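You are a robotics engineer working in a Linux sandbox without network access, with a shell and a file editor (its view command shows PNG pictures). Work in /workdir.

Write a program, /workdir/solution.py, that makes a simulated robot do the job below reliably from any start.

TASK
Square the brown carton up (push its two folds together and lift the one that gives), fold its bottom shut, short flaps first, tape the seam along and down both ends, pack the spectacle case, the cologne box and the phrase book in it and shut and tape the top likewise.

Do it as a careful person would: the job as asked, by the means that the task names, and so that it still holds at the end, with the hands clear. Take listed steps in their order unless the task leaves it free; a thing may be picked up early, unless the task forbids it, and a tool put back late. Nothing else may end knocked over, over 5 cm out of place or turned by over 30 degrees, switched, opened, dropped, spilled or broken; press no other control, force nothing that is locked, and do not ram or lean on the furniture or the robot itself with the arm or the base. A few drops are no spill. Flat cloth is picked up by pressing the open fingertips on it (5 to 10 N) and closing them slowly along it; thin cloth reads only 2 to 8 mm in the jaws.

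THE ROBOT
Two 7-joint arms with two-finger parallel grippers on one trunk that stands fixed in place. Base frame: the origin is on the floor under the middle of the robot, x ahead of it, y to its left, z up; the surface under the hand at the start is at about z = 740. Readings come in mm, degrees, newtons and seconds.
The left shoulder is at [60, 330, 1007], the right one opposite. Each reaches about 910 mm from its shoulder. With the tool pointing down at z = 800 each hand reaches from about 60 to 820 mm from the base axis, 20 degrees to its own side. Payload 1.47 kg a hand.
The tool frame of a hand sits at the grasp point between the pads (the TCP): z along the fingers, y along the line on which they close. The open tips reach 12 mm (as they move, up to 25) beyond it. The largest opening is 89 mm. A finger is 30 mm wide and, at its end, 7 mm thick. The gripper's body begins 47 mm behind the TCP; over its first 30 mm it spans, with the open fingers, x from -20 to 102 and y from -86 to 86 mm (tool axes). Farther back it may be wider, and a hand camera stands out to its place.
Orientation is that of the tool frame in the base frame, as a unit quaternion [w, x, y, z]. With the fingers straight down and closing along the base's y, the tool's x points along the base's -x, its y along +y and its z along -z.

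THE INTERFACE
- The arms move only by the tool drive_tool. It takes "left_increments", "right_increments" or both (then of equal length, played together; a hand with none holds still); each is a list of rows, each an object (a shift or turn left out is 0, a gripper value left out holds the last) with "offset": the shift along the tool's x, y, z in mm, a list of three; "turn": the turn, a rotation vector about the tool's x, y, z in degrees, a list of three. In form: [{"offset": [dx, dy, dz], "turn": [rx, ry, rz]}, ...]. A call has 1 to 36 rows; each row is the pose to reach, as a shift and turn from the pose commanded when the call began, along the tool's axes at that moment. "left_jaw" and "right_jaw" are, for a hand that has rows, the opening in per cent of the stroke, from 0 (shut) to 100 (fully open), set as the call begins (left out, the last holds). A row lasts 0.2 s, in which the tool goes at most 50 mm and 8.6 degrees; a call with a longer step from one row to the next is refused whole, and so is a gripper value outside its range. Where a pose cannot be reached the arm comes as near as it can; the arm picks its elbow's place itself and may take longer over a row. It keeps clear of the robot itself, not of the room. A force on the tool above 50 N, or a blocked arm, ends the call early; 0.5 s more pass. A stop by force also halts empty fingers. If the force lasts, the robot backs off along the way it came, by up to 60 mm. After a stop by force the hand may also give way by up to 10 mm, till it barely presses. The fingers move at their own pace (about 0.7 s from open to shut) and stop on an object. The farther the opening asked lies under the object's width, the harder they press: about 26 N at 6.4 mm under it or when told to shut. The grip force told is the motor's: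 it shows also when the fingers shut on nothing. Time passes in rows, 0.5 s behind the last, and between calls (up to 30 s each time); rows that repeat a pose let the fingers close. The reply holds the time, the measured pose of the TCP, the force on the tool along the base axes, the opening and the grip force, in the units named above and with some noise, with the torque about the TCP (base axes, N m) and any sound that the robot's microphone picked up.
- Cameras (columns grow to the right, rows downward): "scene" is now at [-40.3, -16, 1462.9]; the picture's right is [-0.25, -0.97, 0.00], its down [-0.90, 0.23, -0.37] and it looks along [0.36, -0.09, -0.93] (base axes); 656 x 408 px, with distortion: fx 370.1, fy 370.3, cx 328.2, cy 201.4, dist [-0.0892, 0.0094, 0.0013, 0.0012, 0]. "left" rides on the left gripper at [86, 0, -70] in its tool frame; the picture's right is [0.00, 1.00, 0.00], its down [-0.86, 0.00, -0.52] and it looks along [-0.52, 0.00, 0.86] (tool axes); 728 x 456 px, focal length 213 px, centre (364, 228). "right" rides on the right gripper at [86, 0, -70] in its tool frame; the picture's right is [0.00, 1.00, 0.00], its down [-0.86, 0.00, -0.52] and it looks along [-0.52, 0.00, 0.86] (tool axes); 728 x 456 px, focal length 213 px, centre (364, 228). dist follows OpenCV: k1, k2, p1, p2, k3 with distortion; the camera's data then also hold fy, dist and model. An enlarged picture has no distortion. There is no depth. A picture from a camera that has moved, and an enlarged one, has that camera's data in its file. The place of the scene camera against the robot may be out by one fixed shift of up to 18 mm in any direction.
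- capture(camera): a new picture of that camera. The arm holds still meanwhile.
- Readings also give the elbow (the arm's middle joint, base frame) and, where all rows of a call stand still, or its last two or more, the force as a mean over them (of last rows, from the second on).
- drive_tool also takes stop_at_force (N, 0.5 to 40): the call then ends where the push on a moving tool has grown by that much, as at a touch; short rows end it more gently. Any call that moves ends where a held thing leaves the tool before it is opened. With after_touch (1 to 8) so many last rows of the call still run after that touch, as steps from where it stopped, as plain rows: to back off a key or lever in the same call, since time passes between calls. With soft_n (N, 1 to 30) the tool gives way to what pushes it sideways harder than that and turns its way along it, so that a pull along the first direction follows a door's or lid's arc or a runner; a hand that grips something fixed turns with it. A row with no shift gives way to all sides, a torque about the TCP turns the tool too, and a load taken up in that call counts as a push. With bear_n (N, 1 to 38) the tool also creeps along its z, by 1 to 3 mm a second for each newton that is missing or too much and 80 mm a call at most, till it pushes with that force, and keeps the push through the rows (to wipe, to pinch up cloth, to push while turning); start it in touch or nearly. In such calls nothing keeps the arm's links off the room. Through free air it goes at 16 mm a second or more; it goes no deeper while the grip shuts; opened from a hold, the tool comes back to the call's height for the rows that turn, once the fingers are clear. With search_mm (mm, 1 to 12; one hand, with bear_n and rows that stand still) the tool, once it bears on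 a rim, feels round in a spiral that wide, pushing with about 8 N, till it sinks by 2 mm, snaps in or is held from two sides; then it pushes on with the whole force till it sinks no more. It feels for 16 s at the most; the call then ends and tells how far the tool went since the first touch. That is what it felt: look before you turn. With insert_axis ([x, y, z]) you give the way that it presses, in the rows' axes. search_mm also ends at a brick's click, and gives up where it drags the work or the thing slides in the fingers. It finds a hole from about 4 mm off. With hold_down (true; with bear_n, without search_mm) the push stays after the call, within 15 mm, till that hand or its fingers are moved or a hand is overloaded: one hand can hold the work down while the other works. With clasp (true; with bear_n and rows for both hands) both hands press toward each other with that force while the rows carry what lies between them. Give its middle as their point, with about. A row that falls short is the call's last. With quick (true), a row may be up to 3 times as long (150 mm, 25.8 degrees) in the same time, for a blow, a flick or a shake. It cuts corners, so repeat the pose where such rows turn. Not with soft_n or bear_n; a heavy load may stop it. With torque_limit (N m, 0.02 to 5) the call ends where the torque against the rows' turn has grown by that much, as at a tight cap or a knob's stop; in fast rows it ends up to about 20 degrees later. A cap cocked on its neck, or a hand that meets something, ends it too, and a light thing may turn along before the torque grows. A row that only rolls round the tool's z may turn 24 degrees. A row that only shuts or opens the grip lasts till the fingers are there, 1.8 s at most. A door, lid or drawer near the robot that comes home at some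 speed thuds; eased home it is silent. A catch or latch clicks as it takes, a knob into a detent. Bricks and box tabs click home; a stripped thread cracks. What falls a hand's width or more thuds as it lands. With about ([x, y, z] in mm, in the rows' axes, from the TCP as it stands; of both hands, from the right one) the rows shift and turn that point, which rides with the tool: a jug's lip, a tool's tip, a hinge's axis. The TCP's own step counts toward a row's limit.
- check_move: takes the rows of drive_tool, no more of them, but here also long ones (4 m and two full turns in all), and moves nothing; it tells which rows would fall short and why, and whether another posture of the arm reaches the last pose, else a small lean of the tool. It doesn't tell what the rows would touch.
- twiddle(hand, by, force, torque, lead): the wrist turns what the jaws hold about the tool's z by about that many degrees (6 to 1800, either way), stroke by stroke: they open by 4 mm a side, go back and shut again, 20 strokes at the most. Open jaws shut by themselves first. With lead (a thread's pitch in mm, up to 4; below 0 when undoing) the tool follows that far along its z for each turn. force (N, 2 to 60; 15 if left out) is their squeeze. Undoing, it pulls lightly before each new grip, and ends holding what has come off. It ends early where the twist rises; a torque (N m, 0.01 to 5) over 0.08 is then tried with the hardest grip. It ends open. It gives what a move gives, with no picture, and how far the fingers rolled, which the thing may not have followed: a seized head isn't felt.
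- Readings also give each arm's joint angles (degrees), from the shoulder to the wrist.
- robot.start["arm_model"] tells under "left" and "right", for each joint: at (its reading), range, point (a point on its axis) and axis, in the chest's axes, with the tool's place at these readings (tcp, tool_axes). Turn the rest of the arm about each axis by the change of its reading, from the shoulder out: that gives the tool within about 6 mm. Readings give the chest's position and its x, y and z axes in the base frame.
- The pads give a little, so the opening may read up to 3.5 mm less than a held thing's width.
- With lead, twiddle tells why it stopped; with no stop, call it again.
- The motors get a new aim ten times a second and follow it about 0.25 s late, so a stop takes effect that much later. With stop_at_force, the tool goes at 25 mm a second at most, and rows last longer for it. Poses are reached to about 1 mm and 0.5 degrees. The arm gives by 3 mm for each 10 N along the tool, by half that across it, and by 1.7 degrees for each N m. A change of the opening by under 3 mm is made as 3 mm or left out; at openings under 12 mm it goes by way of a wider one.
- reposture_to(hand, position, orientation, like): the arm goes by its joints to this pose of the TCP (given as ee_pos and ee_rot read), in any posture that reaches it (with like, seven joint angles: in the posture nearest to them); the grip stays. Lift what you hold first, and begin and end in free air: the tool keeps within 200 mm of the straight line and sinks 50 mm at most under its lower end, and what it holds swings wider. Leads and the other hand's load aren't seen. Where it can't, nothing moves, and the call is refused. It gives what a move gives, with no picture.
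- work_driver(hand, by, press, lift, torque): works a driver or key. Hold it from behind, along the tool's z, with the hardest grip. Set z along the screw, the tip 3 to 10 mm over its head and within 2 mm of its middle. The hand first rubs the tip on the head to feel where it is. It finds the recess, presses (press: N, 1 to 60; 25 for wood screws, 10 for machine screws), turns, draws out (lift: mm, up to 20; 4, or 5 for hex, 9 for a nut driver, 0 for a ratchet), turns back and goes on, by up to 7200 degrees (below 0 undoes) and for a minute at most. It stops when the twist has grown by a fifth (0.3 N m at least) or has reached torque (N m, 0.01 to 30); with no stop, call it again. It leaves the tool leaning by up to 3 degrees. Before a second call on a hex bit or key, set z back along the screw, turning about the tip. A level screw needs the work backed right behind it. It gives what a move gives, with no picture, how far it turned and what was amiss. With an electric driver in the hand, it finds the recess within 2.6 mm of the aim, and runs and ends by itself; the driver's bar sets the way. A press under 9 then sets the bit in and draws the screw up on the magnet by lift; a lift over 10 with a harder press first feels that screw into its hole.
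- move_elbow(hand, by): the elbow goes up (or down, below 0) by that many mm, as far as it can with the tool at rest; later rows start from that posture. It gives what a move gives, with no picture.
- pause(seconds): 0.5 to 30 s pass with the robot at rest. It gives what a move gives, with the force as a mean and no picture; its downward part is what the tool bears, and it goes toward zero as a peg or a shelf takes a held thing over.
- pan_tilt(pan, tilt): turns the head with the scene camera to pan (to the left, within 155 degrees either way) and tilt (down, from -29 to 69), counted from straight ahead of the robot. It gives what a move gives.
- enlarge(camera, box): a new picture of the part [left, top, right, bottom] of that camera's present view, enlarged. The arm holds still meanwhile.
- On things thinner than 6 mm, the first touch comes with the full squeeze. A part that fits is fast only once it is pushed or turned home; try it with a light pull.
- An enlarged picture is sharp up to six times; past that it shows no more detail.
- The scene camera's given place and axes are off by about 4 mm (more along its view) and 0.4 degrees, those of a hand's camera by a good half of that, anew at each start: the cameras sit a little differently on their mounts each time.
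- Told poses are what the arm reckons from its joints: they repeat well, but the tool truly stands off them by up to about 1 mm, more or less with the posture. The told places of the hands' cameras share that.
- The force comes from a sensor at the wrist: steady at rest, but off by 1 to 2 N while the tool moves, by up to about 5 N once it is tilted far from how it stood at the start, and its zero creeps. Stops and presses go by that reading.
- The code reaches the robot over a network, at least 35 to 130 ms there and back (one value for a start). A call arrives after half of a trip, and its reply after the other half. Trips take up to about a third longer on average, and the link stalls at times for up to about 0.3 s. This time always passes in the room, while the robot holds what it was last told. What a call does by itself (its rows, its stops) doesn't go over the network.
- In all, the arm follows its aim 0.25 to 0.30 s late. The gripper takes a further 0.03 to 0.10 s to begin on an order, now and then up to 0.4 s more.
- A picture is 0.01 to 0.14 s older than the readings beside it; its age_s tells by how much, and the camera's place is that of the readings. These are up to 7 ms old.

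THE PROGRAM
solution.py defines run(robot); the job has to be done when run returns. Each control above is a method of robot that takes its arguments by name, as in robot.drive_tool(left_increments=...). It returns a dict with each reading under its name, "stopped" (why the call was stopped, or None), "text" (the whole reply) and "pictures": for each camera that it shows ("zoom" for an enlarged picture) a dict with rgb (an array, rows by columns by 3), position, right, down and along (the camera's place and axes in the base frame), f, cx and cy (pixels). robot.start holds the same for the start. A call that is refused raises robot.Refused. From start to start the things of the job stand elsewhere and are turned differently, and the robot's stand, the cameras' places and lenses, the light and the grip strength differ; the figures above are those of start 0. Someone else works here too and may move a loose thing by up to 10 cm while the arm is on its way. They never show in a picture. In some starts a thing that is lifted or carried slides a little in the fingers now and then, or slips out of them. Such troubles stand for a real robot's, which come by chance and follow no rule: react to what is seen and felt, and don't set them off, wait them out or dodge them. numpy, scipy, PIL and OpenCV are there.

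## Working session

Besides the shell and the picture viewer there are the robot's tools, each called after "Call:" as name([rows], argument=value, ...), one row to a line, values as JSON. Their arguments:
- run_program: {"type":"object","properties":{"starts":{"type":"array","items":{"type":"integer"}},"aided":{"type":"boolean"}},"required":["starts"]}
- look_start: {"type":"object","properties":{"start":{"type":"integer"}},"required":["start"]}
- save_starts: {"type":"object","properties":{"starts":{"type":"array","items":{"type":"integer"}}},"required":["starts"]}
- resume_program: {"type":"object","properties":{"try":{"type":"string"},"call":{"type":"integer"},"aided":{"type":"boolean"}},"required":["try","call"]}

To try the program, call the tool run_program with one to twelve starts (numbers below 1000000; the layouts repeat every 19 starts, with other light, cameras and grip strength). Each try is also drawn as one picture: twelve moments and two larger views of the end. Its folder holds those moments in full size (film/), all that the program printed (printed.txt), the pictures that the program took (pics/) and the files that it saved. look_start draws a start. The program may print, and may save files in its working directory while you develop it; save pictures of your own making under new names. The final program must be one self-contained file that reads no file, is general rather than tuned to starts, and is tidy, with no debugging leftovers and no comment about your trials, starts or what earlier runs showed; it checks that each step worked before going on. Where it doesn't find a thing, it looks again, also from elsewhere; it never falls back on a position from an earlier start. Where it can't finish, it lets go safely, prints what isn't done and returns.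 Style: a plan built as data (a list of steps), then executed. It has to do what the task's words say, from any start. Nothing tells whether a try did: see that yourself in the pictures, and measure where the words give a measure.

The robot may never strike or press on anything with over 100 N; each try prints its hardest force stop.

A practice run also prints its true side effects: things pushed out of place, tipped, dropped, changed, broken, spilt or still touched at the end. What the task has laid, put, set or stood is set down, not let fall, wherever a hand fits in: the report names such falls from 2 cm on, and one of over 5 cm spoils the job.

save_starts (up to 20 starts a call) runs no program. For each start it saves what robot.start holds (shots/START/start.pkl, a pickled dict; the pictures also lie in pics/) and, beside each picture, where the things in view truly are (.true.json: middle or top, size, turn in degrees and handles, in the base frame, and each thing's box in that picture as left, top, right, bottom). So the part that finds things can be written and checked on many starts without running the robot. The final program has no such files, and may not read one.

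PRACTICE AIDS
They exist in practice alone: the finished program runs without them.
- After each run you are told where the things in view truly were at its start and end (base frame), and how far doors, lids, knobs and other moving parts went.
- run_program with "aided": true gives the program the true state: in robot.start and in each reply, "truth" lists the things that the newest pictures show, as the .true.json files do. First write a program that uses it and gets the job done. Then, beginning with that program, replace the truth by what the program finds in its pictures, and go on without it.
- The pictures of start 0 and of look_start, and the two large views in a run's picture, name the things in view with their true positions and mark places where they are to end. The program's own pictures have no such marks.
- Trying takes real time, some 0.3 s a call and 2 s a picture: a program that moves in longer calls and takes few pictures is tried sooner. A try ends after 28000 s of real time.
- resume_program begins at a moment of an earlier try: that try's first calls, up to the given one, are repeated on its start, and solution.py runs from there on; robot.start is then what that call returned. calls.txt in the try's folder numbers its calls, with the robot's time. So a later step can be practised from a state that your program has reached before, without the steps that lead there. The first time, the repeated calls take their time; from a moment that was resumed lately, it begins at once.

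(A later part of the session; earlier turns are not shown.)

```bash
cd /workdir; cat src/6_job.py
```

```text
# ------------------------------------------------------------------ the steps

# Where both arms work on the carton at ease.
SQUARING_PLACE, WORKPLACE, PACKING_PLACE = vec(418, -260), vec(378, -250), vec(378, -210)


def choose_site(things, room, needs, easiest, leeway):
    """Where to work: in easy reach of both arms, and with the other things off the rectangles needs(site)."""
    others = np.vstack([pose.place(rim(name)) for name, pose in things.items()])

    def site_fault(site):
        x, y, _ = site.p
        clear = min(clearance(others, pose, np.outer([1, -1], [*half, 1000])) for pose, half in needs(site))
        off = np.abs(site.p[:2] - easiest) / leeway
        return (fault(clear, 45) + fault(room.back - x - 118, 45) + fault(x - room.front - 55, 45)
                + np.sum(off ** 4 + 0.02 * off ** 2))

    return min((on_table(x, y) for x in range(330, 461, 10) for y in range(-400, -79, 10)), key=site_fault)


class Job:
    def __init__(self, robot):
        self.hands = Hands(robot)
        self.eyes = Eyes(self.hands)
        self.room = Room(200.0, 120.0, 550.0, 120.0)
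        self.carton, self.shape = on_table(450, MIDLINE), 'flat'
        self.things = dict.fromkeys([GUN, *ITEMS], self.carton)    # where the loose things were last seen
        self.site = self.carton                                    # where the carton was set down
        self.places = {}                                           # where things that were taken up came from

    # -- getting about and finding things

    def enter(self, ways, openings):
        """Brings hands to the first poses of their ways, by way of the travel height."""
        self.hands.begin(ways, self.room)
        self.hands.move({hand: way[0] for hand, way in ways.items()}, 45, openings=openings)

    def park(self, *which):
        self.hands.withdraw()
        for hand in which:
            rest = Pose(vec(230, 540 * SIDE[hand], TRAVEL_HEIGHT), DOWN)
            if self.hands.aim[hand].gap(rest)[0] > 10:
                self.enter({hand: [rest]}, {})

    def overhead_view(self, hand):
        lookout = Pose(vec(470, MIDLINE + 230 * SIDE[hand], TRAVEL_HEIGHT), turn(Y, -30) @ DOWN)
        self.enter({hand: [lookout]}, {hand: STROKE})
        return self.eyes.view(hand)

    def viewpoints(self):
        """Views of the table from the head, and then from high over each half."""
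        self.park(*SIDE)
        for pan, tilt in HEAD_POSES:
            self.hands.call('pan_tilt', pan=pan, tilt=tilt)
            yield self.eyes.view('scene')
        yield from map(self.overhead_view, SIDE)

    def look_around(self):
        """Finds the carton and the loose things anew, roughly; gives those that are nowhere to be seen."""
        guesses = {self.shape: (self.carton, 400), **{name: (pose, 800) for name, pose in self.things.items()}}
        doubts = dict.fromkeys(guesses, ROUGH_FIT)
        poses = {name: pose for name, (pose, _) in guesses.items()}
        for view in self.viewpoints():
            for name in [name for name in guesses if doubts[name] > SURE_FIT]:
                doubt, pose = search(name, view, *guesses[name])
                if doubt < doubts[name]:
                    doubts[name], poses[name] = doubt, pose
            if max(doubts.values()) <= SURE_FIT:
                break
        self.carton, self.things = poses.pop(self.shape), poses
        return [name for name in doubts if doubts[name] == ROUGH_FIT]

    def align_head(self):
        """Works out how far the head's camera is off its told place, from things that a hand's camera sees too."""
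        self.look_around()
        view, rough = self.overhead_view('left'), self.things
        errors = [find(name, [view], rough[name], 50).pose.p - rough[name].p for name in ITEMS]
        self.eyes.offsets['scene'] = self.eyes.offsets['scene'] + np.median(errors, 0)

    def survey(self):
        unseen = self.look_around()
        require(not unseen, 'nowhere to be seen: ' + ', '.join(unseen))
        self.room = find_room(next(self.viewpoints()), self.carton, self.things)

    def home_in(self, name, guess, hover):
        """Keeps hands at hover(pose) till their cameras find the thing where they are aimed."""
        for _ in range(4):
            sighting = find(name, self.eyes.look(hover(guess)), guess, 140)
            distance, angle = guess.gap(sighting.pose)
            require(sighting.misfit < ROUGH_FIT and angle < 60, f'"{name}" is not where it was seen')
            self.hands.move(hover(sighting.pose))
            if sighting.misfit < GOOD_FIT and distance < 15 and angle < 6:
                return sighting.pose
            guess = sighting.pose
        raise Trouble(f'no steady sight of "{name}"')

    # -- moving by the carton's frame

    def in_base(self, local, carton=None):
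        """Ways in the base frame from poses or ways in the carton's, making up for a load that has slid."""
        return {hand: [(carton or self.carton) @ pose @ self.hands.slid(hand) for pose in as_way(way)]
                for hand, way in local.items()}

    def follow(self, local, step=35, **options):
        return self.hands.move(self.in_base(local), step, **options)

    def feel_way(self, local):
        self.hands.feel_way(self.in_base(local))

    def aim_at_carton(self, hover):
        self.carton = self.home_in(self.shape, self.carton, partial(self.in_base, hover))

    def approach_carton(self, local, openings, height=90):
        """Takes the hands over the first of their poses in the carton's frame, and looks."""
        hover = {hand: way[0].moved(height * Z) for hand, way in local.items()}
        self.enter(self.in_base({hand: [hover[hand]] + way for hand, way in local.items()}), openings)
        self.aim_at_carton(hover)
        self.hands.tare(*SIDE)

    def carry_carton(self, frames, step, **options):
        """Moves the carton's frame through poses, both hands riding with it."""
        grips = {hand: self.carton.inverse() @ self.hands.aim[hand] for hand in SIDE}
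        rows = fill_in([[self.carton] + frames], step, 3)[0]
        touched = self.hands.move({hand: [frame @ grip for frame in rows] for hand, grip in grips.items()}, **options)
        self.carton = frames[-1]
        return touched

    def inward(self):
        return {hand: -side * self.carton.R[:, 1] for hand, side in SIDE.items()}

    # -- checks

    def inspect(self, shape):
        """Views of both ends of the carton, which may have got a new shape."""
        top = max(np.vstack(outline(name))[:, 2].max() for name in (self.shape, shape))
        self.enter(self.in_base({hand: facing_end(hand, top) for hand in SIDE}), dict.fromkeys(SIDE, STROKE))
        return self.eyes.look(SIDE)

    def has_become(self, shape):
        """Whether the carton shows this shape rather than its former one."""
        views = self.inspect(shape)
        former, new = (find(name, views, self.carton, 140) for name in (self.shape, shape))
        if new.misfit > min(former.misfit, GOOD_FIT):
            return False
        self.carton, self.shape = new.pose, shape
        return True

    def is_taped(self, shape, middle):
        """Whether tape shows all along the seam and down both ends."""
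        views, top = self.inspect(shape), middle + LONG_HINGE + HALF_BOARD
        carton = find(shape, views, self.carton, 140).pose
        half = np.array([vec(0, along, top) for along in range(0, 97, 16)]
                        + [vec(0, HALF_LENGTH + HALF_BOARD, top - down) for down in (15, 35)])
        if not all(shows_tape(view, carton, half * vec(1, side, 1)) for view, side in zip(views, SIDE.values())):
            return False
        self.carton, self.shape = carton, shape
        return True

    def is_packed(self, name):
        item = ITEMS[name]
        area = max(area_inside(view, self.carton, item.colour) for view in self.eyes.look(['scene', *SIDE]))
        note('area', area / (item.size[0] * item.size[1]))
        if area < 0.15 * item.size[0] * item.size[1]:
            return False
        del self.things[name]
        return True

    # -- the carton's body

    def slide_flat(self):
        """Slides the flat carton to where both folds and all later steps have room."""
        hands = self.hands
        goal = choose_site(self.things, self.room, lambda site: [(site, (40, 215))] + [
            (self.carton.toward(site, part), (118, 175)) for part in (0.25, 0.5, 0.75, 1)], SQUARING_PLACE, (60, 150))
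        rest = {hand: fingertips(vec(0, 130 * side, 14), from_end(hand, 65), FOLD_OPENING, -FINGER_HALF_WIDTH)
                for hand, side in SIDE.items()}
        self.approach_carton({hand: [pose, self.carton.inverse() @ goal @ pose] for hand, pose in rest.items()},
                             dict.fromkeys(SIDE, FOLD_OPENING), 130)
        self.feel_way({hand: pose.moved(4 * Z) for hand, pose in rest.items()})
        hands.press(dict.fromkeys(SIDE, -Z), 8, 3.5)
        self.carry_carton([goal], 8)
        hands.shift(dict.fromkeys(SIDE, 130 * Z), 15)
        self.aim_at_carton({hand: pose.moved(130 * Z) for hand, pose in rest.items()})
        require(np.all(np.less(self.carton.gap(goal), (30, 8))), 'it did not come along')

    def square_up(self):
        """Pushes the folds together, lifts the left one and bends the creases past square."""
        hands = self.hands

        def folds(*slopes):
            pairs = np.vstack([np.linspace(first, last, 9)[1:] for first, last in zip(slopes, slopes[1:])])
            return {hand: [on_folds(hand, *pair) for pair in pairs] for hand in SIDE}

        beside = {hand: on_folds(hand, 0, 0, 9) for hand in SIDE}
        whole = folds((0, 0), (63, 63), (8, 72))
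        self.approach_carton({hand: [beside[hand]] + whole[hand] for hand in SIDE},
                             dict.fromkeys(SIDE, FOLD_OPENING), 110)
        self.feel_way({hand: pose.moved(8 * Z) for hand, pose in beside.items()})
        self.follow(beside, 3)
        hands.press(self.inward(), 22, 3.3)
        off_middle = np.mean([(self.carton.inverse() @ hands.pose(hand)).p[1] - beside[hand].p[1] for hand in SIDE])
        self.carton = self.carton @ STILL.moved(off_middle * Y)
        hands.shift({'left': 36 * Z + 2 * self.inward()['left']}, 2)
        self.follow(folds((13, 2), (25, 8)), 6)
        self.follow(folds((25, 8), (45, 45), (63, 63)), 10)
        hands.wait(15)
        self.follow(folds((63, 63), (45, 41), (8, 72)), 10)
        hands.shift({hand: -25 * way for hand, way in self.inward().items()}, 3)
        self.carton = self.carton @ STILL.moved(52 * Y)

    def roll(self, easiest, angle=90):
        """Clasps the end walls and, close over the table, takes the carton to a free site and rolls it away."""
        hands = self.hands
        site = choose_site(self.things, self.room, lambda site: [
            (self.carton.toward(site, part), (118, 135)) for part in (0.5, 1)], easiest, (40, 65))
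        frames = [site @ tipped(self.shape, part).moved(20 * Z) for part in sweep(0, angle, 15)]
        gap = 32 if self.shape == 'tube' else 18
        beside, clasp = ({hand: on_end_wall(hand, self.shape, -angle / 2, off) for hand in SIDE} for off in (gap, -2))
        rolling = [self.carton.inverse() @ frame for frame in [*frames, frames[-1].moved(-20 * Z)]]
        self.approach_carton({hand: [beside[hand], *[frame @ clasp[hand] for frame in rolling]] for hand in SIDE},
                             dict.fromkeys(SIDE, CLASP_OPENING), 130)
        self.feel_way(beside)
        self.follow(clasp, 3)
        hands.press(self.inward(), 12, 2.5)
        try:
            self.carry_carton([self.carton.moved(20 * Z), *frames], 10)
            require(all(hands.force(hand) @ way < -4 for hand, way in self.inward().items()), 'the carton slipped out')
        finally:
            self.carton = self.site = site
            lowest = min(hands.aim[hand].p[2] for hand in SIDE)
            hands.shift(dict.fromkeys(SIDE, min(TABLE + 35 - lowest, -20) * Z), 1.5, stop_at_force=3)
            hands.shift({hand: -20 * way for hand, way in self.inward().items()}, 4)

    # -- the flaps

    def shut_bottom(self):
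        """Folds opposite flaps together; the short ones go far in, so that they stay down."""
        hands = self.hands

        def arcs(on_flap, first, last):
            return {hand: [on_flap(hand, angle) for angle in sweep(first, last, 7)] for hand in SIDE}

        short, long = arcs(on_short_bottom_flap, -22, 150), arcs(on_long_bottom_flap, -22, 86)
        across = {hand: [on_short_bottom_flap(hand, 70).moved(100 * Z), long[hand][0].moved(60 * Z), long[hand][0]]
                  for hand in SIDE}
        self.approach_carton({hand: short[hand] + across[hand] + long[hand] for hand in SIDE},
                             dict.fromkeys(SIDE, 0))
        self.feel_way({hand: way[0] for hand, way in short.items()})
        self.follow(short)
        peek(self, 'short')
        hands.press({hand: -way for hand, way in self.inward().items()}, 9, 2)
        peek(self, 'spread')
        self.follow(arcs(on_short_bottom_flap, 150, 70))
        self.follow(across, 20)
        peek(self, 'across')
        require(not self.follow(long, stop_at_force=16), 'the long flaps are blocked')
        peek(self, 'long')
        hands.shift(dict.fromkeys(SIDE, -8 * Z), 2)
        peek(self, 'pressed')
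        hands.wait(20)
        self.follow(arcs(on_long_bottom_flap, 84, 35))
        hands.shift(dict.fromkeys(SIDE, 60 * Z))

    def shut_top(self):
        """Folds the short flaps, and holds them down till a long flap lies over them."""
        hands = self.hands
        angles = {'left': [*sweep(-22, 55, 7), *np.linspace(60, 99, 7), *[99] * 7],
                  'right': [*sweep(-22, 55, 7), *[55] * 7, *np.linspace(60, 94, 7)]}
        short = {hand: [on_short_top_flap(hand, angle) for angle in angles[hand]] for hand in SIDE}

        def long(hand, first, last):
            return [on_long_top_flap(hand, angle) for angle in sweep(first, last, 7)]

        wide = {hand: on_long_top_flap(hand, -55).moved(-20 * side * X) for hand, side in SIDE.items()}
        round_corner = [short['left'][-1].moved(vec(0, 25, 45)), short['left'][-1].moved(vec(0, 100, 70)),
                        wide['left'].moved(vec(0, 120, 50)), wide['left']]
        over_the_top = [short['right'][-1].moved(vec(5, 0, 110)), short['right'][-1].moved(vec(40, -50, 110)),
                        wide['right'].at_height(TOP_UP + 190), wide['right']]
        self.approach_carton(in_turn(short, {'left': round_corner + long('left', -55, 56)},
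                                     {'right': over_the_top[:2]}, {'left': long('left', 56, 90)},
                                     {'right': over_the_top[2:] + long('right', -55, 90)}),
                             {'left': 0, 'right': STROKE})
        self.feel_way({hand: way[0] for hand, way in short.items()})
        self.follow(short)
        peek(self, 'short')
        hands.shift({'right': -8 * Z}, 3)
< truncated lines 288-376 >
... else 14, 3.5)
        hands.shift({hand: way}, 6)
        self.things[name] = self.things[name].moved(way)
        hands.move({hand: self.way_to(hand, self.things[name], touch)[1::-1]}, 10)
        self.aim_at(name, hand, touch)

    def aim_at(self, name, hand, grip):
        self.things[name] = self.home_in(name, self.things[name], lambda seen: {hand: self.way_to(hand, seen, grip)[0]})

    def reach_for(self, name, hand, grip, onward):
        """Takes a hand over a thing, in a posture that also suits the onward poses; gives the way down."""
        self.park(OTHER[hand])
        self.enter({hand: [*self.way_to(hand, self.things[name], grip), *onward]}, {hand: grip.wide})
        self.aim_at(name, hand, grip)
        self.hands.tare(hand)
        return self.way_to(hand, self.things[name], grip)

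    def take(self, name, hand, grip, onward=()):
        """Grips a thing and lifts it a little."""
        hands = self.hands
        way = self.reach_for(name, hand, grip, onward)
        hands.feel_way({hand: way[1:]})
        hands.grip(hand, name, grip)
        seen = hands.load.first_seen = self.eyes.load_in_hand() or grip.tool.inverse()
        if abs((seen @ grip.tool).p[0]) > 14 or abs(hands.opening(hand) - grip.width) > 4.5:
            hands.let_go(grip.wide)
            raise Trouble(f'the {name} is not well in the fingers')
        self.places.setdefault(name, self.things[name])
        hands.move({hand: way[1]}, 15)

    def lower_load(self, pose):
        """Lowers the load toward a pose of the tool till it is felt to stand; tells whether it got there."""
        hands, hand = self.hands, self.hands.load.hand
        self.eyes.watch_load()
        pose = pose @ hands.slid(hand)
        hands.move({hand: pose.at_height(hands.aim[hand].p[2])})
        if not hands.move({hand: pose.moved(14 * Z)}, 15, stop_at_force=6):
            hands.shift({hand: -30 * Z}, 1.5, stop_at_force=4)
        note('seated at', hands.pose(hand).p[2] - pose.p[2])
        return hands.pose(hand).p[2] < pose.p[2] + 12

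    def put_back(self):
        """Sets whatever is held down in the place that it came from."""
        load = self.hands.load
        if load:
            way = self.way_to(load.hand, self.places[load.name], load.grip)
            self.enter({load.hand: way}, {})
            if not self.lower_load(way[-1]):
                self.hands.shift({load.hand: 40 * Z}, 15)
                self.lower_load(way[-1])
            self.hands.let_go(load.grip.wide)
            self.things[load.name] = self.places.pop(load.name)
            self.hands.shift({load.hand: 50 * Z}, 15)

    # -- the tape

    def lay_strip(self, middle):
        """One strip: up the left end, along the seam, down the right end, cut on the blade."""
        top = middle + LONG_HINGE + HALF_BOARD
        seam, low = top + ROLLER, top - TAIL
        way_in = [carrying_gun(-AT_WALL - 60, top + 85), carrying_gun(AT_WALL + 35, top + 85),
                  taping(AT_WALL + 40, top, 0)]
        way_out = [taping(-AT_WALL - 20, low + 10, 36), taping(-AT_WALL - 20, top, 30), way_in[0]]
        aside, hover = astride_seam(top + 58, 45).moved(-100 * X), astride_seam(top + 58, -55)
        ways = in_turn({'right': way_in, 'left': [aside] * 3}, {'left': [hover, astride_seam(top, -55)]},
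                       {'right': [taping(AT_WALL + 12, low, 0), taping(AT_WALL, seam, 0), taping(80, seam, 0)]},
                       {'left': [hover, aside]}, {'right': [taping(20, seam, 33), taping(-80, seam, 55)]},
                       {'left': [astride_seam(top + 50, 62), astride_seam(top, 62)]},
                       {'right': [taping(-AT_WALL, seam, 55), taping(-AT_WALL, low, 55)] + way_out})
        # Only with its fingers shut does the left hand pass the right shoulder.
        self.hands.set_jaws({'left': 0})
        self.enter(self.in_base(ways), {})
        self.follow({'right': way_in[1]}, 25)
        try:
            self.feel_way({'right': way_in[2]})
            self.aim_at_carton({'left': aside, 'right': way_in[2]})
            self.follow({'left': hover})
            self.hands.tare(*SIDE)
            self.pin_flaps(top, -55)
            require(np.all(np.less(self.eyes.watch_load(), (20, 15))), 'the tape gun has slid too far')
            self.follow({'right': way_in[2]}, 15)
            seam += self.tape_left_end(top)
            self.follow({'left': hover}, 10)
            self.hands.set_jaws({'left': 0})
            self.follow({'left': aside}, 20)
        except Trouble:
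            # The arms are crossed here, and part only the way they came.
            self.hands.ease_off()
            self.hands.shift({'left': 45 * Z, 'right': 20 * Z}, 15)
            self.hands.set_jaws({'left': 0})
            self.follow({'left': aside}, 20)
            self.follow({'right': way_in[::-1]}, 20)
            raise
        self.follow({'right': [taping(place, seam, np.interp(place, [-20, 80], [55, 0]), -9 * Z)
                               for place in sweep(76, -80, 6)]}, 12)
        peek(self, 'seam')
        self.follow({'left': astride_seam(top + 50, 62)})
        self.pin_flaps(top, 62)
        self.tape_right_end(top, seam)
        self.follow({'right': way_out}, 15)
        self.follow({'left': astride_seam(top + 40, 62)}, 10)

    def pin_flaps(self, top, along):
        """The left hand holds both long flaps down, and the carton in its place."""
        self.hands.set_jaws({'left': STROKE})
        self.follow({'left': astride_seam(top + 2, along)}, 6)
        self.hands.press({'left': -Z}, 17, 3.5)

    def tape_left_end(self, top):
        """Rolls up the wall and onto the top; gives how much higher than reckoned the roller bears there."""
        hands, along, seam = self.hands, self.carton.R[:, 1], top + ROLLER
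        self.follow({'right': [taping(AT_WALL + gap, top - TAIL, 0) for gap in (12, 0)]}, 15)
        hands.press({'right': -along}, 8, 0.8, 45)
        hands.shift({'right': (TAIL - 12) * Z}, 4)
        peek(self, 'wall 1')
        hands.shift({'right': (10 + ROLLER) * Z}, 3)
        peek(self, 'up')
        for lift in range(-1, 8, 2):
            self.follow({'right': [taping(AT_WALL - 24, seam + lift, 0)] * 3}, 3)
            if hands.force('right') @ along < 2.8:
                break
        note('lift', lift)
        peek(self, 'in')
        hands.press({'right': -Z}, 10, 3.5)
        peek(self, 'pressed')
        hands.shift({'right': -16 * along}, 4)
        peek(self, 'corner')
        require(hands.force('right') @ along < 4, 'the roller is caught on the corner')
        return hands.aim['right'].p[2] - self.in_base({'right': taping(0, seam, 0, -10 * Z)})['right'][0].p[2]

    def tape_right_end(self, top, seam):
        """Rolls over the edge and down the wall, and tilts the blade into the tape."""
        over_the_edge = [taping(-AT_WALL - 10, top + up, 55) for up in (4, -8)]
        self.follow({'right': [taping(-AT_WALL, seam, 55, -9 * Z), *over_the_edge]}, 4)
        peek(self, 'corner 2')
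        self.hands.press({'right': self.carton.R[:, 1]}, 8, 0.8, 45)
        self.hands.shift({'right': (12 - TAIL) * Z}, 4)
        peek(self, 'wall 2')
        self.follow({'right': [taping(-AT_WALL, top - TAIL, lean, 4 * Y) for lean in sweep(55, 36, 2)]})
        peek(self, 'cut')

    # -- packing

    def pack(self, name):
        hands = self.hands
        grips, seated = grips_for(ITEMS[name])
        above = seated.at_height(235)

        def onward(hand, grip):
            lifted = hands.arms[hand].in_reach((self.things[name] @ grip.tool).at_height(TABLE + 235))
            return [*by_the_far_side(lifted, self.carton @ above), self.carton @ seated]

        hand, grip = self.choose_grip(name, grips, onward)
        self.take(name, hand, grip, onward(hand, grip))
        hands.move({hand: onward(hand, grip)[:-1]}, 22)
        self.aim_at_carton({hand: above})
        require(self.lower_load(self.carton @ seated), f'the {name} does not go in')
        hands.let_go(grip.width + 7)
        hands.shift({hand: (above.p[2] - seated.p[2]) * Z}, 15)

    # -- when something has gone wrong

    def lay_out(self, name):
        """Lifts the tape gun by its tail till it hangs, and lays it out in its place, right side up."""
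        hands, place = self.hands, self.places[GUN]

        def onward(hand, grip):
            upright = turn(Z, 0 if name == GUN else 180) @ grip.tool.R
            down = [place @ laying_out(slope, upright) for slope in sweep(78, 0, 6)]
            tail, in_reach = self.things[name] @ grip.tool, hands.arms[hand].in_reach
            height = TABLE + (340 if tail.p[1] < self.carton.p[1] - 220 else 520)
            over = Pose(down[0].p, place.R @ upright)
            across = by_the_far_side(in_reach(tail.at_height(height)), in_reach(over.at_height(height)))
            return [*across, down[0].moved(30 * Z), *down]

        hand, grip = self.choose_grip(name, tail_grips(name), onward)
        self.take(name, hand, grip, onward(hand, grip))
        way = onward(hand, grip)
        hands.move({hand: way[:4]}, 20, 5)
        peek(self, 'hangs')
        hands.move({hand: way[4]}, 2, stop_at_force=3)
        peek(self, 'touch')
        hands.move({hand: way[5:]}, 10)
        peek(self, 'lies')
        hands.let_go(grip.wide)
        hands.shift({hand: 60 * Z}, 15)
        del self.things[name]
        self.things[GUN] = place

    def lay_flat(self, name):
        """Takes a tape gun that stands on edge by its roll, and lays it on its side well clear of the carton."""
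        hands = self.hands
        # The spot is turned so that the tipped hand leans away from the carton.
        spot = on_table(self.carton.p[0] + 200, self.carton.p[1] - 420, 45 if name == ON_BELLY else -10)

        def onward(_, grip):
            return [Pose((spot @ grip.hover).p, self.things[name].R @ grip.tool.R)]

        hand, grip = self.choose_grip(name, roll_grips(name), onward)
        self.take(name, hand, grip)
        down = spot @ past_balance(name) @ grip.tool
        away = down @ STILL.moved(-70 * Z)
        self.enter({hand: [down.moved(90 * Z), down, away]}, {})
        peek(self, 'tilted')
        self.lower_load(down)
        peek(self, 'touch')
        hands.let_go(grip.wide)
        peek(self, 'open')
        hands.move({hand: away}, 8)
        peek(self, 'lies')

    def find_gun(self):
        """Notes where the tape gun has come to rest, and tells which way up."""
        self.things = {name: pose for name, pose in self.things.items() if name in ITEMS}
        self.look_around()
        options, others = [], {**self.things, self.shape: self.carton}
        for view in self.viewpoints():
            view.hide([part for name, pose in others.items() for part in outline(name, pose)])
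            options += [(*search(name, view, self.places[GUN], 800), name) for name in LIES]
            doubt, pose, name = min(options, key=itemgetter(0))
            if doubt <= SURE_FIT:
                break
        require(doubt < ROUGH_FIT, 'the tape gun is nowhere to be seen')
        self.things[name] = pose
        return name

    def retrieve_gun(self):
        """Sees to it that the tape gun can be taken again after a fall, and that the carton is still on its site."""
        name = self.find_gun()
        if name in ON_EDGE:
            self.lay_flat(name)
            name = self.find_gun()
        require(name not in ON_EDGE, 'the tape gun still stands on edge')
        if name == OVERTURNED or self.awkwardness(name, 'right', TAPING_GRIP) > TOLERABLE:
            self.lay_out(name)
        if np.any(np.greater(self.carton.gap(self.site), (60, 12))):
            self.roll(WORKPLACE, angle=0)

    def return_gun(self):
        if GUN in self.places:
            self.take(GUN, 'right', TAPING_GRIP)
            self.put_back()

    def recover(self):
        """Gets back to empty hands and a known table."""
        self.hands.back_out()
        self.put_back()
        if GUN in self.places:
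            self.retrieve_gun()
        else:
            self.look_around()

    def let_go_anywhere(self):
        load = self.hands.load
        if load:
            self.lower_load(self.hands.aim[load.hand].at_height(TABLE + 30))
            self.hands.let_go(load.grip.wide)

    def give_up(self):
        for measure in (self.hands.back_out, self.put_back, self.let_go_anywhere, partial(self.park, *SIDE)):
            with suppress(Trouble, ValueError):
                measure()


# ------------------------------------------------------------------ the plan

ATTEMPTS = 6


class Step(NamedTuple):
    title: str
    actions: list
    check: Callable = None    # tells whether the step's goal is reached, where the actions do not see to that


def make_plan(job):
    def carton_step(title, shape, action, *arguments):
        return Step(title, [partial(action, *arguments)], partial(job.has_become, shape))

    def tape_steps(title, shape, middle):
        actions = [partial(job.take, GUN, 'right', TAPING_GRIP), partial(job.lay_strip, middle), job.put_back]
        return [Step(title, actions, partial(job.is_taped, shape, middle)),
                Step('leave the tape gun in its place', [job.return_gun])]

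    return [
        Step('find the things', [job.align_head, job.survey]),
        Step('square the carton up', [job.slide_flat, job.square_up], partial(job.has_become, 'tube')),
        carton_step('stand it bottom up', 'upended', job.roll, WORKPLACE),
        carton_step('fold the bottom shut', 'bottom folded', job.shut_bottom),
        *tape_steps('tape the bottom', 'bottom taped', BOTTOM_UP),
        carton_step('lay it on its side', 'on its side', job.roll, WORKPLACE),
        carton_step('stand it top up', 'open', job.roll, PACKING_PLACE),
        carton_step('spread the top flaps', 'flared', job.flare_flaps),
        *[Step(f'pack the {name}', [partial(job.pack, name)], partial(job.is_packed, name)) for name in ITEMS],
        carton_step('fold the top shut', 'top folded', job.shut_top),
        *tape_steps('tape the top', 'top taped', TOP_UP),
        Step('take the hands clear', [partial(job.park, *SIDE)]),
    ]


def carry_out(job, step):
    """Tries a step till it has worked; tells whether it has."""
    for attempt in range(ATTEMPTS):
        try:
            if attempt:
                job.recover()
                if step.check and step.check():
                    return True
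            for action in step.actions:
                action()
            require(not step.check or step.check(), 'it does not look done')
            return True
        except (Trouble, ValueError) as trouble:
            print(f'Could not {step.title}: {trouble}.')
    return False


def run(robot):
    job = Job(robot)
    plan = make_plan(job)
    for number, step in enumerate(plan):
        if not carry_out(job, step):
            job.give_up()
            print('Not done: ' + '; '.join(left.title for left in plan[number:]) + '.')
            return
```

```bash
cd /workdir; sed -n 286,380p src/6_job.py
```

```text
        peek(self, 'short')
        hands.shift({'right': -8 * Z}, 3)
        hands.press({'right': -Z}, 16, 2.5)
        self.follow({'left': round_corner}, 20)
        peek(self, 'held')
        require(not self.follow({'left': long('left', -55, 56)}, stop_at_force=16), 'the near long flap is blocked')
        peek(self, 'near 62')
        self.follow({'right': over_the_top[:2]}, 15)
        peek(self, 'left alone')
        self.follow({'left': long('left', 56, 90)})
        hands.press({'left': -Z}, 14, 2.5)
        peek(self, 'near')
        self.follow({'right': over_the_top[2:]}, 25, openings={'right': 0})
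        require(not self.follow({'right': long('right', -55, 86)}, stop_at_force=16), 'the far long flap is blocked')
        hands.shift({'right': -8 * Z}, 2)
        peek(self, 'far')
        hands.wait(20)
        self.follow({hand: long(hand, 84, 35) for hand in SIDE})
        hands.shift(dict.fromkeys(SIDE, 60 * Z))

    def flare_flaps(self):
        """Bends the long flaps outward, so that the gripper's knuckles fit between them."""
        ways = {hand: [inside_long_flap(hand, angle) for angle in sweep(-18, 90, 7)] for hand in SIDE}
        self.approach_carton(ways, dict.fromkeys(SIDE, 0))
        self.feel_way({hand: way[0] for hand, way in ways.items()})
        self.follow(ways)
        self.follow({hand: way[:6:-1] for hand, way in ways.items()})
        self.hands.shift(dict.fromkeys(SIDE, 80 * Z))

    # -- taking things up and setting them down

    def way_to(self, hand, thing, grip):
        at = thing @ grip.tool
        return [self.hands.arms[hand].in_reach(thing @ grip.hover), at.moved(45 * Z), at]

    def obstacles(self, but):
        """Frames and corners of the carton and the other loose things."""
        return [(self.carton, np.vstack(outline(self.shape))),
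                *[(pose, np.vstack([part, part * (X + Y)])) for name, pose in self.things.items() if name != but
                  for part in outline(name)]]

    def cramped(self, name, way, opening):
        """How badly a hand that goes this way for a thing comes near anything else."""
        poses = way[:1] + fill_in([way], 30, 30)[0]
        points = np.vstack([pose.place(part) for pose in poses for part in hand_parts(opening)])
        return (fault(min(clearance(points, *obstacle) for obstacle in self.obstacles(name)), 15)
                + fault((points[:, 2] + 10 - self.room.height(points, 15)).min(), 12))

    def awkwardness(self, name, hand, grip, onward=()):
        """How badly a grip on a thing and the poses that follow suit a hand."""
        way = self.way_to(hand, self.things[name], grip)
        return self.cramped(name, way, grip.wide) + self.hands.fault_of(hand, [*way, *onward], self.room)

    def best_grip(self, name, grips, onward):
        """The least awkwardness, and the hand and grip that have it; onward(hand, grip) gives what follows."""
        self.hands.withdraw()
        return min(((self.awkwardness(name, *choice, onward(*choice)), *choice) for choice in product(SIDE, grips)),
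                   key=itemgetter(0))

    def choose_grip(self, name, grips, onward):
        """The hand and grip that suit best, once the thing lies clear."""
        for draws_left in (2, 1, 0):
            least, hand, grip = self.best_grip(name, grips, onward)
            note('pack fault', least)
            if least < TOLERABLE or not draws_left:
                return hand, grip
            self.draw_clear(name, self.way_to_better_place(name, hand, grips))

    def way_to_better_place(self, name, taker, grips):
        """The shift over the table after which a thing is best to take."""
        thing, shoulder = self.things[name], self.hands.arms[taker].points[1] * (X + Y) + TABLE * Z

        def way_fault(way):
            swept = np.vstack([thing.moved(part * way).place(rim(name)) for part in (0.25, 0.5, 0.75, 1)])
            end = thing.moved(way)
            x, y, _ = end.place(top_of(name))
            reach = np.linalg.norm((end @ grips[0].tool).p - shoulder)
            return (fault(min(clearance(swept, *obstacle) for obstacle in self.obstacles(name)), 15)
                    + min(self.cramped(name, self.way_to(taker, end, grip), grip.wide + 30) for grip in grips)
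                    + fault(min(720 - reach, reach - 220), 150)
                    + fault(min(x - self.room.front, self.room.left - y) - 30, 60))

        return min((turn(Z, angle) @ X * length for angle in range(0, 360, 20) for length in (60, 100)), key=way_fault)

    def draw_clear(self, name, way):
        """With a fingertip, draws a thing that is out of reach or too hemmed in for a grip to a better place."""
        hands, thing = self.hands, self.things[name]
        _, hand, touch = self.best_grip(name, touches(name, thing), lambda _, touch: [thing.moved(way) @ touch.tool])
        _, above, at = self.reach_for(name, hand, touch, [thing.moved(way) @ touch.tool])
        hands.feel_way({hand: [above, at.moved(6 * Z)]})
        hands.press({hand: -Z}, 6 if name in ITEMS else 14, 3.5)
        hands.shift({hand: way}, 6)
        self.things[name] = self.things[name].moved(way)
        hands.move({hand: self.way_to(hand, self.things[name], touch)[1::-1]}, 10)
        self.aim_at(name, hand, touch)
```

```bash
cd /workdir; cat src/1_geom.py src/5_poses.py
```

```text
"""Squares up a flat carton, shuts and tapes its bottom, packs it, shuts and tapes its top.

Lengths are in mm, angles in degrees, forces in N. A thing's frame has its origin on the
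table and z up; the carton's y runs along its seam to the robot's left.
"""
import math
import re
from contextlib import suppress
from dataclasses import dataclass
from functools import partial
from itertools import product
from operator import itemgetter
from typing import Callable, NamedTuple

import cv2
import numpy as np
from scipy.optimize import minimize
from scipy.spatial.transform import Rotation

X, Y, Z = np.eye(3)
SIDE = {'left': 1, 'right': -1}
OTHER = {'left': 'right', 'right': 'left'}
TABLE = 740.0


class Trouble(Exception):
    """A step did not work out."""


class Hindered(Trouble):
    """A move ended before its goal."""


def require(condition, complaint):
    if not condition:
        raise Trouble(complaint)


# ------------------------------------------------------------------ geometry

def vec(*values):
    return np.array(values, float)


def unit(v):
    return v / np.linalg.norm(v)


def cos_sin(angle):
    return math.cos(math.radians(angle)), math.sin(math.radians(angle))


def turn(axis, angle):
    return Rotation.from_rotvec(axis * angle, degrees=True).as_matrix()


def turn_between(a, b):
    """Rotation vector from orientation a to b, in a's axes."""
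    return Rotation.from_matrix(a.T @ b).as_rotvec(degrees=True)


def running_turns(start, orientations):
    """Rotation vectors from a start to one orientation after another; they run on past half a turn."""
    turns = [np.zeros(3)]
    for R in orientations:
        short = turn_between(start, R)
        long = short * (1 - 360 / max(np.linalg.norm(short), 1e-9))
        turns.append(min(short, long, key=lambda option: np.linalg.norm(option - turns[-1])))
    return turns[1:]


def axes(z, x):
    """Orientation with this z axis and its x axis as near to x as it can be."""
    z = unit(z)
    x = unit(x - z * (x @ z))
    return np.column_stack([x, np.cross(z, x), z])


def sweep(first, last, step):
    return np.linspace(first, last, max(2, math.ceil(abs(last - first) / step) + 1))


class Pose(NamedTuple):
    p: np.ndarray
    R: np.ndarray

    def __matmul__(self, other):
        return Pose(self.p + self.R @ other.p, self.R @ other.R)

    def inverse(self):
        return Pose(-self.R.T @ self.p, self.R.T)

    def place(self, points):
        return self.p + points @ self.R.T

    def moved(self, offset):
        return Pose(self.p + offset, self.R)

    def at_height(self, z):
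        return Pose(vec(self.p[0], self.p[1], z), self.R)

    def toward(self, other, part):
        rotation = Rotation.from_rotvec(part * turn_between(self.R, other.R), degrees=True)
        return Pose(self.p + part * (other.p - self.p), self.R @ rotation.as_matrix())

    def gap(self, other):
        """Distance and angle to another pose."""
        return np.linalg.norm(other.p - self.p), np.linalg.norm(turn_between(self.R, other.R))

    @property
    def yaw(self):
        return math.degrees(math.atan2(self.R[1, 0], self.R[0, 0]))


def turned(axis, angle):
    return Pose(np.zeros(3), turn(axis, angle))


STILL = turned(Z, 0)


def on_table(x, y, yaw=0.0):
    return Pose(vec(x, y, TABLE), turn(Z, yaw))


def block(x, y, z):
    """The corners of a box with these ranges."""
    return np.array(list(product(x, y, z)), float)


def clearance(points, pose, corners):
    """How far the points stay off the box that encloses these corners in a frame; below zero inside it."""
    local = pose.inverse().place(points)
    return np.maximum(corners.min(0) - local, local - corners.max(0)).max(1).min()


def as_way(poses):
    return [poses] if isinstance(poses, Pose) else list(poses)


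def in_turn(*moves):
    """Equally long ways from moves made one after another; a hand with no part in a move waits."""
    ways = {hand: [] for hand in moves[0]}
    for move in moves:
        count = len(next(iter(move.values())))
        for hand, way in ways.items():
            way += move.get(hand) or [way[-1]] * count
    return ways


def fill_in(ways, step, twist):
    """Splits the legs of equally long lists of poses into rows that are played together."""
    rows = [[] for _ in ways]
    for i in range(1, len(ways[0])):
        gaps = [way[i - 1].gap(way[i]) for way in ways]
        count = max(1, math.ceil(max(max(d / step, a / twist) for d, a in gaps) - 1e-6))
        for row, way in zip(rows, ways):
            row += [way[i - 1].toward(way[i], (k + 1) / count) for k in range(count)]
    return rows


# ------------------------------------------------------------------ hand poses in the carton's frame

DOWN = axes(-Z, X)
FOLD_OPENING, CLASP_OPENING = 44.5, 44.5


def from_end(hand, elevation):
    """Pointing at the carton from the hand's own end, the camera on top."""
    c, s = cos_sin(elevation)
    return axes(-(c * SIDE[hand] * Y + s * Z), Z)


def leaning(hand, lean):
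    """Pointing down and a little inward, the camera on the outside."""
    return turn(X, -SIDE[hand] * lean) @ axes(-Z, SIDE[hand] * Y)


ASLANT = turn(Z, 46) @ from_end('left', 32)


def on_folds(hand, long_slope, short_slope, gap=0.0):
    """Fingers' edges on a fold of the flat carton, whose lower panels rise at these slopes."""
    side, panel, slope, other = ((1, LONG_PANEL, long_slope, short_slope) if hand == 'left' else
                                 (-1, SHORT_PANEL, short_slope, long_slope))
    c, s = cos_sin(slope)
    bulge = 2.4 * cos_sin((long_slope + short_slope) / 2)[1] + gap
    fold = vec(0, (SHORT_PANEL - LONG_PANEL) / 2 + side * (panel * c + bulge), 4 + panel * s)
    R = leaning(hand, max(0, other - 60))
    return fingertips(fold + min(11, fold[2] - 2) * R[:, 2], R, FOLD_OPENING, -FINGER_HALF_WIDTH)


def on_end_wall(hand, shape, roll, gap=0.0):
    """Fingertips on an end wall, rolled about the carton's long axis."""
    rolled = turn(Y, roll)
    point = middle_of(shape) + rolled @ vec(0, SIDE[hand] * (HALF_LENGTH + HALF_BOARD + gap), 20)
    return fingertips(point, rolled @ from_end(hand, 50), CLASP_OPENING, FINGER_HALF_WIDTH)


def on_flap(hinge, way, angle, radius, R, opening=0.0):
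    """A fingertip behind a flap that is tilted by an angle toward a way."""
    c, s = cos_sin(angle)
    normal = s * Z - c * way
    thickness = FINGER_THICKNESS / 2 if opening else FINGER_THICKNESS
    stand_off = HALF_BOARD + FINGER_HALF_WIDTH * abs(normal @ R[:, 0]) + thickness * abs(normal @ R[:, 1])
    return fingertips(hinge + radius * (c * Z + s * way) + stand_off * normal, R, opening)


def on_short_bottom_flap(hand, angle):
    way = -SIDE[hand] * Y
    return on_flap((BOTTOM_UP + SHORT_HINGE) * Z - HALF_LENGTH * way, way, angle, 45, leaning(hand, 17))


def on_long_bottom_flap(hand, angle):
    """The left hand folds the near flap, the right the far one."""
    way = SIDE[hand] * X
    hinge = vec(0, -5 * SIDE[hand], BOTTOM_UP + LONG_HINGE) - HALF_WIDTH * way
    return on_flap(hinge, way, angle, 52, leaning(hand, 35))


def on_short_top_flap(hand, angle):
    """The right hand is open, so that its second finger comes down on the left flap."""
    hinge = vec(0, SIDE[hand] * HALF_LENGTH, TOP_UP + SHORT_HINGE)
    if hand == 'left':
        return on_flap(hinge - 15 * X, -Y, angle, 42, from_end(hand, 35))
    spread = (STROKE + FINGER_THICKNESS) / 2
    radius = np.interp(angle, [55, 78], [45, HALF_LENGTH - spread])
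    return on_flap(hinge + 33 * X, Y, angle, radius, DOWN, STROKE).moved(spread * Y)


def on_long_top_flap(hand, angle):
    """As at the bottom; while it still leans outward, the flap is pushed by its edge."""
    R, along = (turn(Z, 45) @ leaning(hand, 40), 20) if hand == 'left' else (from_end(hand, 45), -30)
    way = SIDE[hand] * X
    pose = on_flap(vec(0, along, TOP_UP + LONG_HINGE) - HALF_WIDTH * way, way, max(angle, 0), 52, R)
    c, s = cos_sin(min(angle, 0))
    return pose.moved(LONG_FLAP * (s * way + (c - 1) * Z))


def inside_long_flap(hand, angle):
    way = -SIDE[hand] * X
    return on_flap(vec(0, 12 * SIDE[hand], TOP_UP + LONG_HINGE) + HALF_WIDTH * way, way, angle, 55, from_end(hand, 55))


def astride_seam(top, along):
    return fingertips(vec(0, along, top), ASLANT, STROKE, -FINGER_HALF_WIDTH)


def facing_end(hand, top):
    """The camera sees an end wall and the top."""
    return fingertips(vec(0, 200 * SIDE[hand], top + 110), leaning(hand, 32), STROKE)


def grips_for(item):
    """The grips on an item, and the tool's pose when the item is on its seat in the carton."""
    _, width, height = item.size
    camera = -math.copysign(1, item.hand_at)
    tool = fingertips(vec(camera * (item.hand_at - item.seat[0]), 0, height - item.depth), DOWN, width)
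    grips = [Grip(turned(Z, yaw) @ tool, turned(Z, yaw) @ tool.moved(vec(-45, 0, 110)), width, width + 18, width - 7)
             for yaw in (0, 180)]
    return grips, Pose(vec(0, *item.seat), turn(Z, 90 * camera)) @ tool


def touches(name, thing):
    """Ways of setting the shut fingers on top of a thing that lies so, as grips."""
    tools = [fingertips(top_of(name), turn(Z, heading - thing.yaw) @ turn(Y, -lean) @ DOWN, 0, -FINGER_HALF_WIDTH)
             for heading in range(-90, 91, 45) for lean in (0, 35)]
    return [Grip(tool, tool @ STILL.moved(-110 * Z), 0, 0, 0) for tool in tools]


GRIP_IN_GUN = Pose(vec(-197, 33.8, 31.5), axes(X - Z, X + Z))
TAPING_GRIP = Grip(GRIP_IN_GUN, GRIP_IN_GUN.moved(130 * Z), 22, 62, 0)
GRIP_AT_ROLLER = GRIP_IN_GUN.moved(-28.5 * Z)
# The roller's place along the carton when it touches an end wall, and how far down that wall it goes.
AT_WALL, TAIL = HALF_LENGTH + HALF_BOARD + ROLLER, 44.0


def tail_grips(name):
    """Grips on the handle's very end, about which the gun swings down when it is lifted."""
    tail = vec(-266, 33.8 if name == GUN else -33.8, 3)
    tools = [fingertips(tail, turn(Z, yaw) @ DOWN, 20) for yaw in (0, 180)]
    return [Grip(tool, tool.moved(vec(90, 0, 170)), 22, 50, 0, firm=False) for tool in tools]


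def roll_grips(name):
    """Grips across the roll of a gun that stands on edge, as deep as the side plate asks and allows."""
    along = LIES[name].R[:, 0]
    down = np.cross(Y, along)
    tips = LIES[name].place(GUN_ROLL.mean(0)) - (0 if name == ON_BELLY else 22) * down
    tools = [fingertips(tips, turn(Y, lean) @ axes(down, side * along), 56) for lean in (-15, 15) for side in (1, -1)]
    return [Grip(tool, tool.moved(190 * Z), 56, STROKE, 0, firm=False) for tool in tools]


def past_balance(name):
    """Pose of a gun that stood on edge and is tipped so far that it must sink onto its side plate."""
    return resting(LIES[name].toward(STILL, 0.5), GUN_OUTLINE) @ LIES[name].inverse()


def laying_out(slope, upright):
    """Holding the tail of the gun, which stands aslant on its nose; upright is the tool's orientation once it lies."""
    tail = Pose(ROLLER * X, turn(Y, slope)).place(vec(-278, 33.8, 24))
    return fingertips(tail, turn(Y, -min(60, 1.2 * slope)) @ upright, 20)


def by_the_far_side(first, last):
    """A way between two upright tool poses on which the camera swings round where the wrist has its range."""
    return [first, Pose((first.p + last.p) / 2, turn(Z, (first.yaw + last.yaw) / 2) @ DOWN), last]


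def carrying_gun(along, height):
    """The gun half way between lying and taping."""
    return Pose(vec(130, along, height), turn(Y, 45)) @ GRIP_AT_ROLLER


def taping(along, height, lean, push=np.zeros(3)):
    """Tool pose that has the roller at a place over the seam, and bears on it with a push."""
    c, s = cos_sin(lean)
    tool = Pose(vec(0, along, height), axes(X, s * Y - c * Z)) @ GRIP_AT_ROLLER
    lever = (vec(0, along, height) - tool.p) / 1000
    give = 0.2 * push + 1000 * np.cross(math.radians(1.7) * np.cross(lever, push), lever)
    return tool.moved(give)
```

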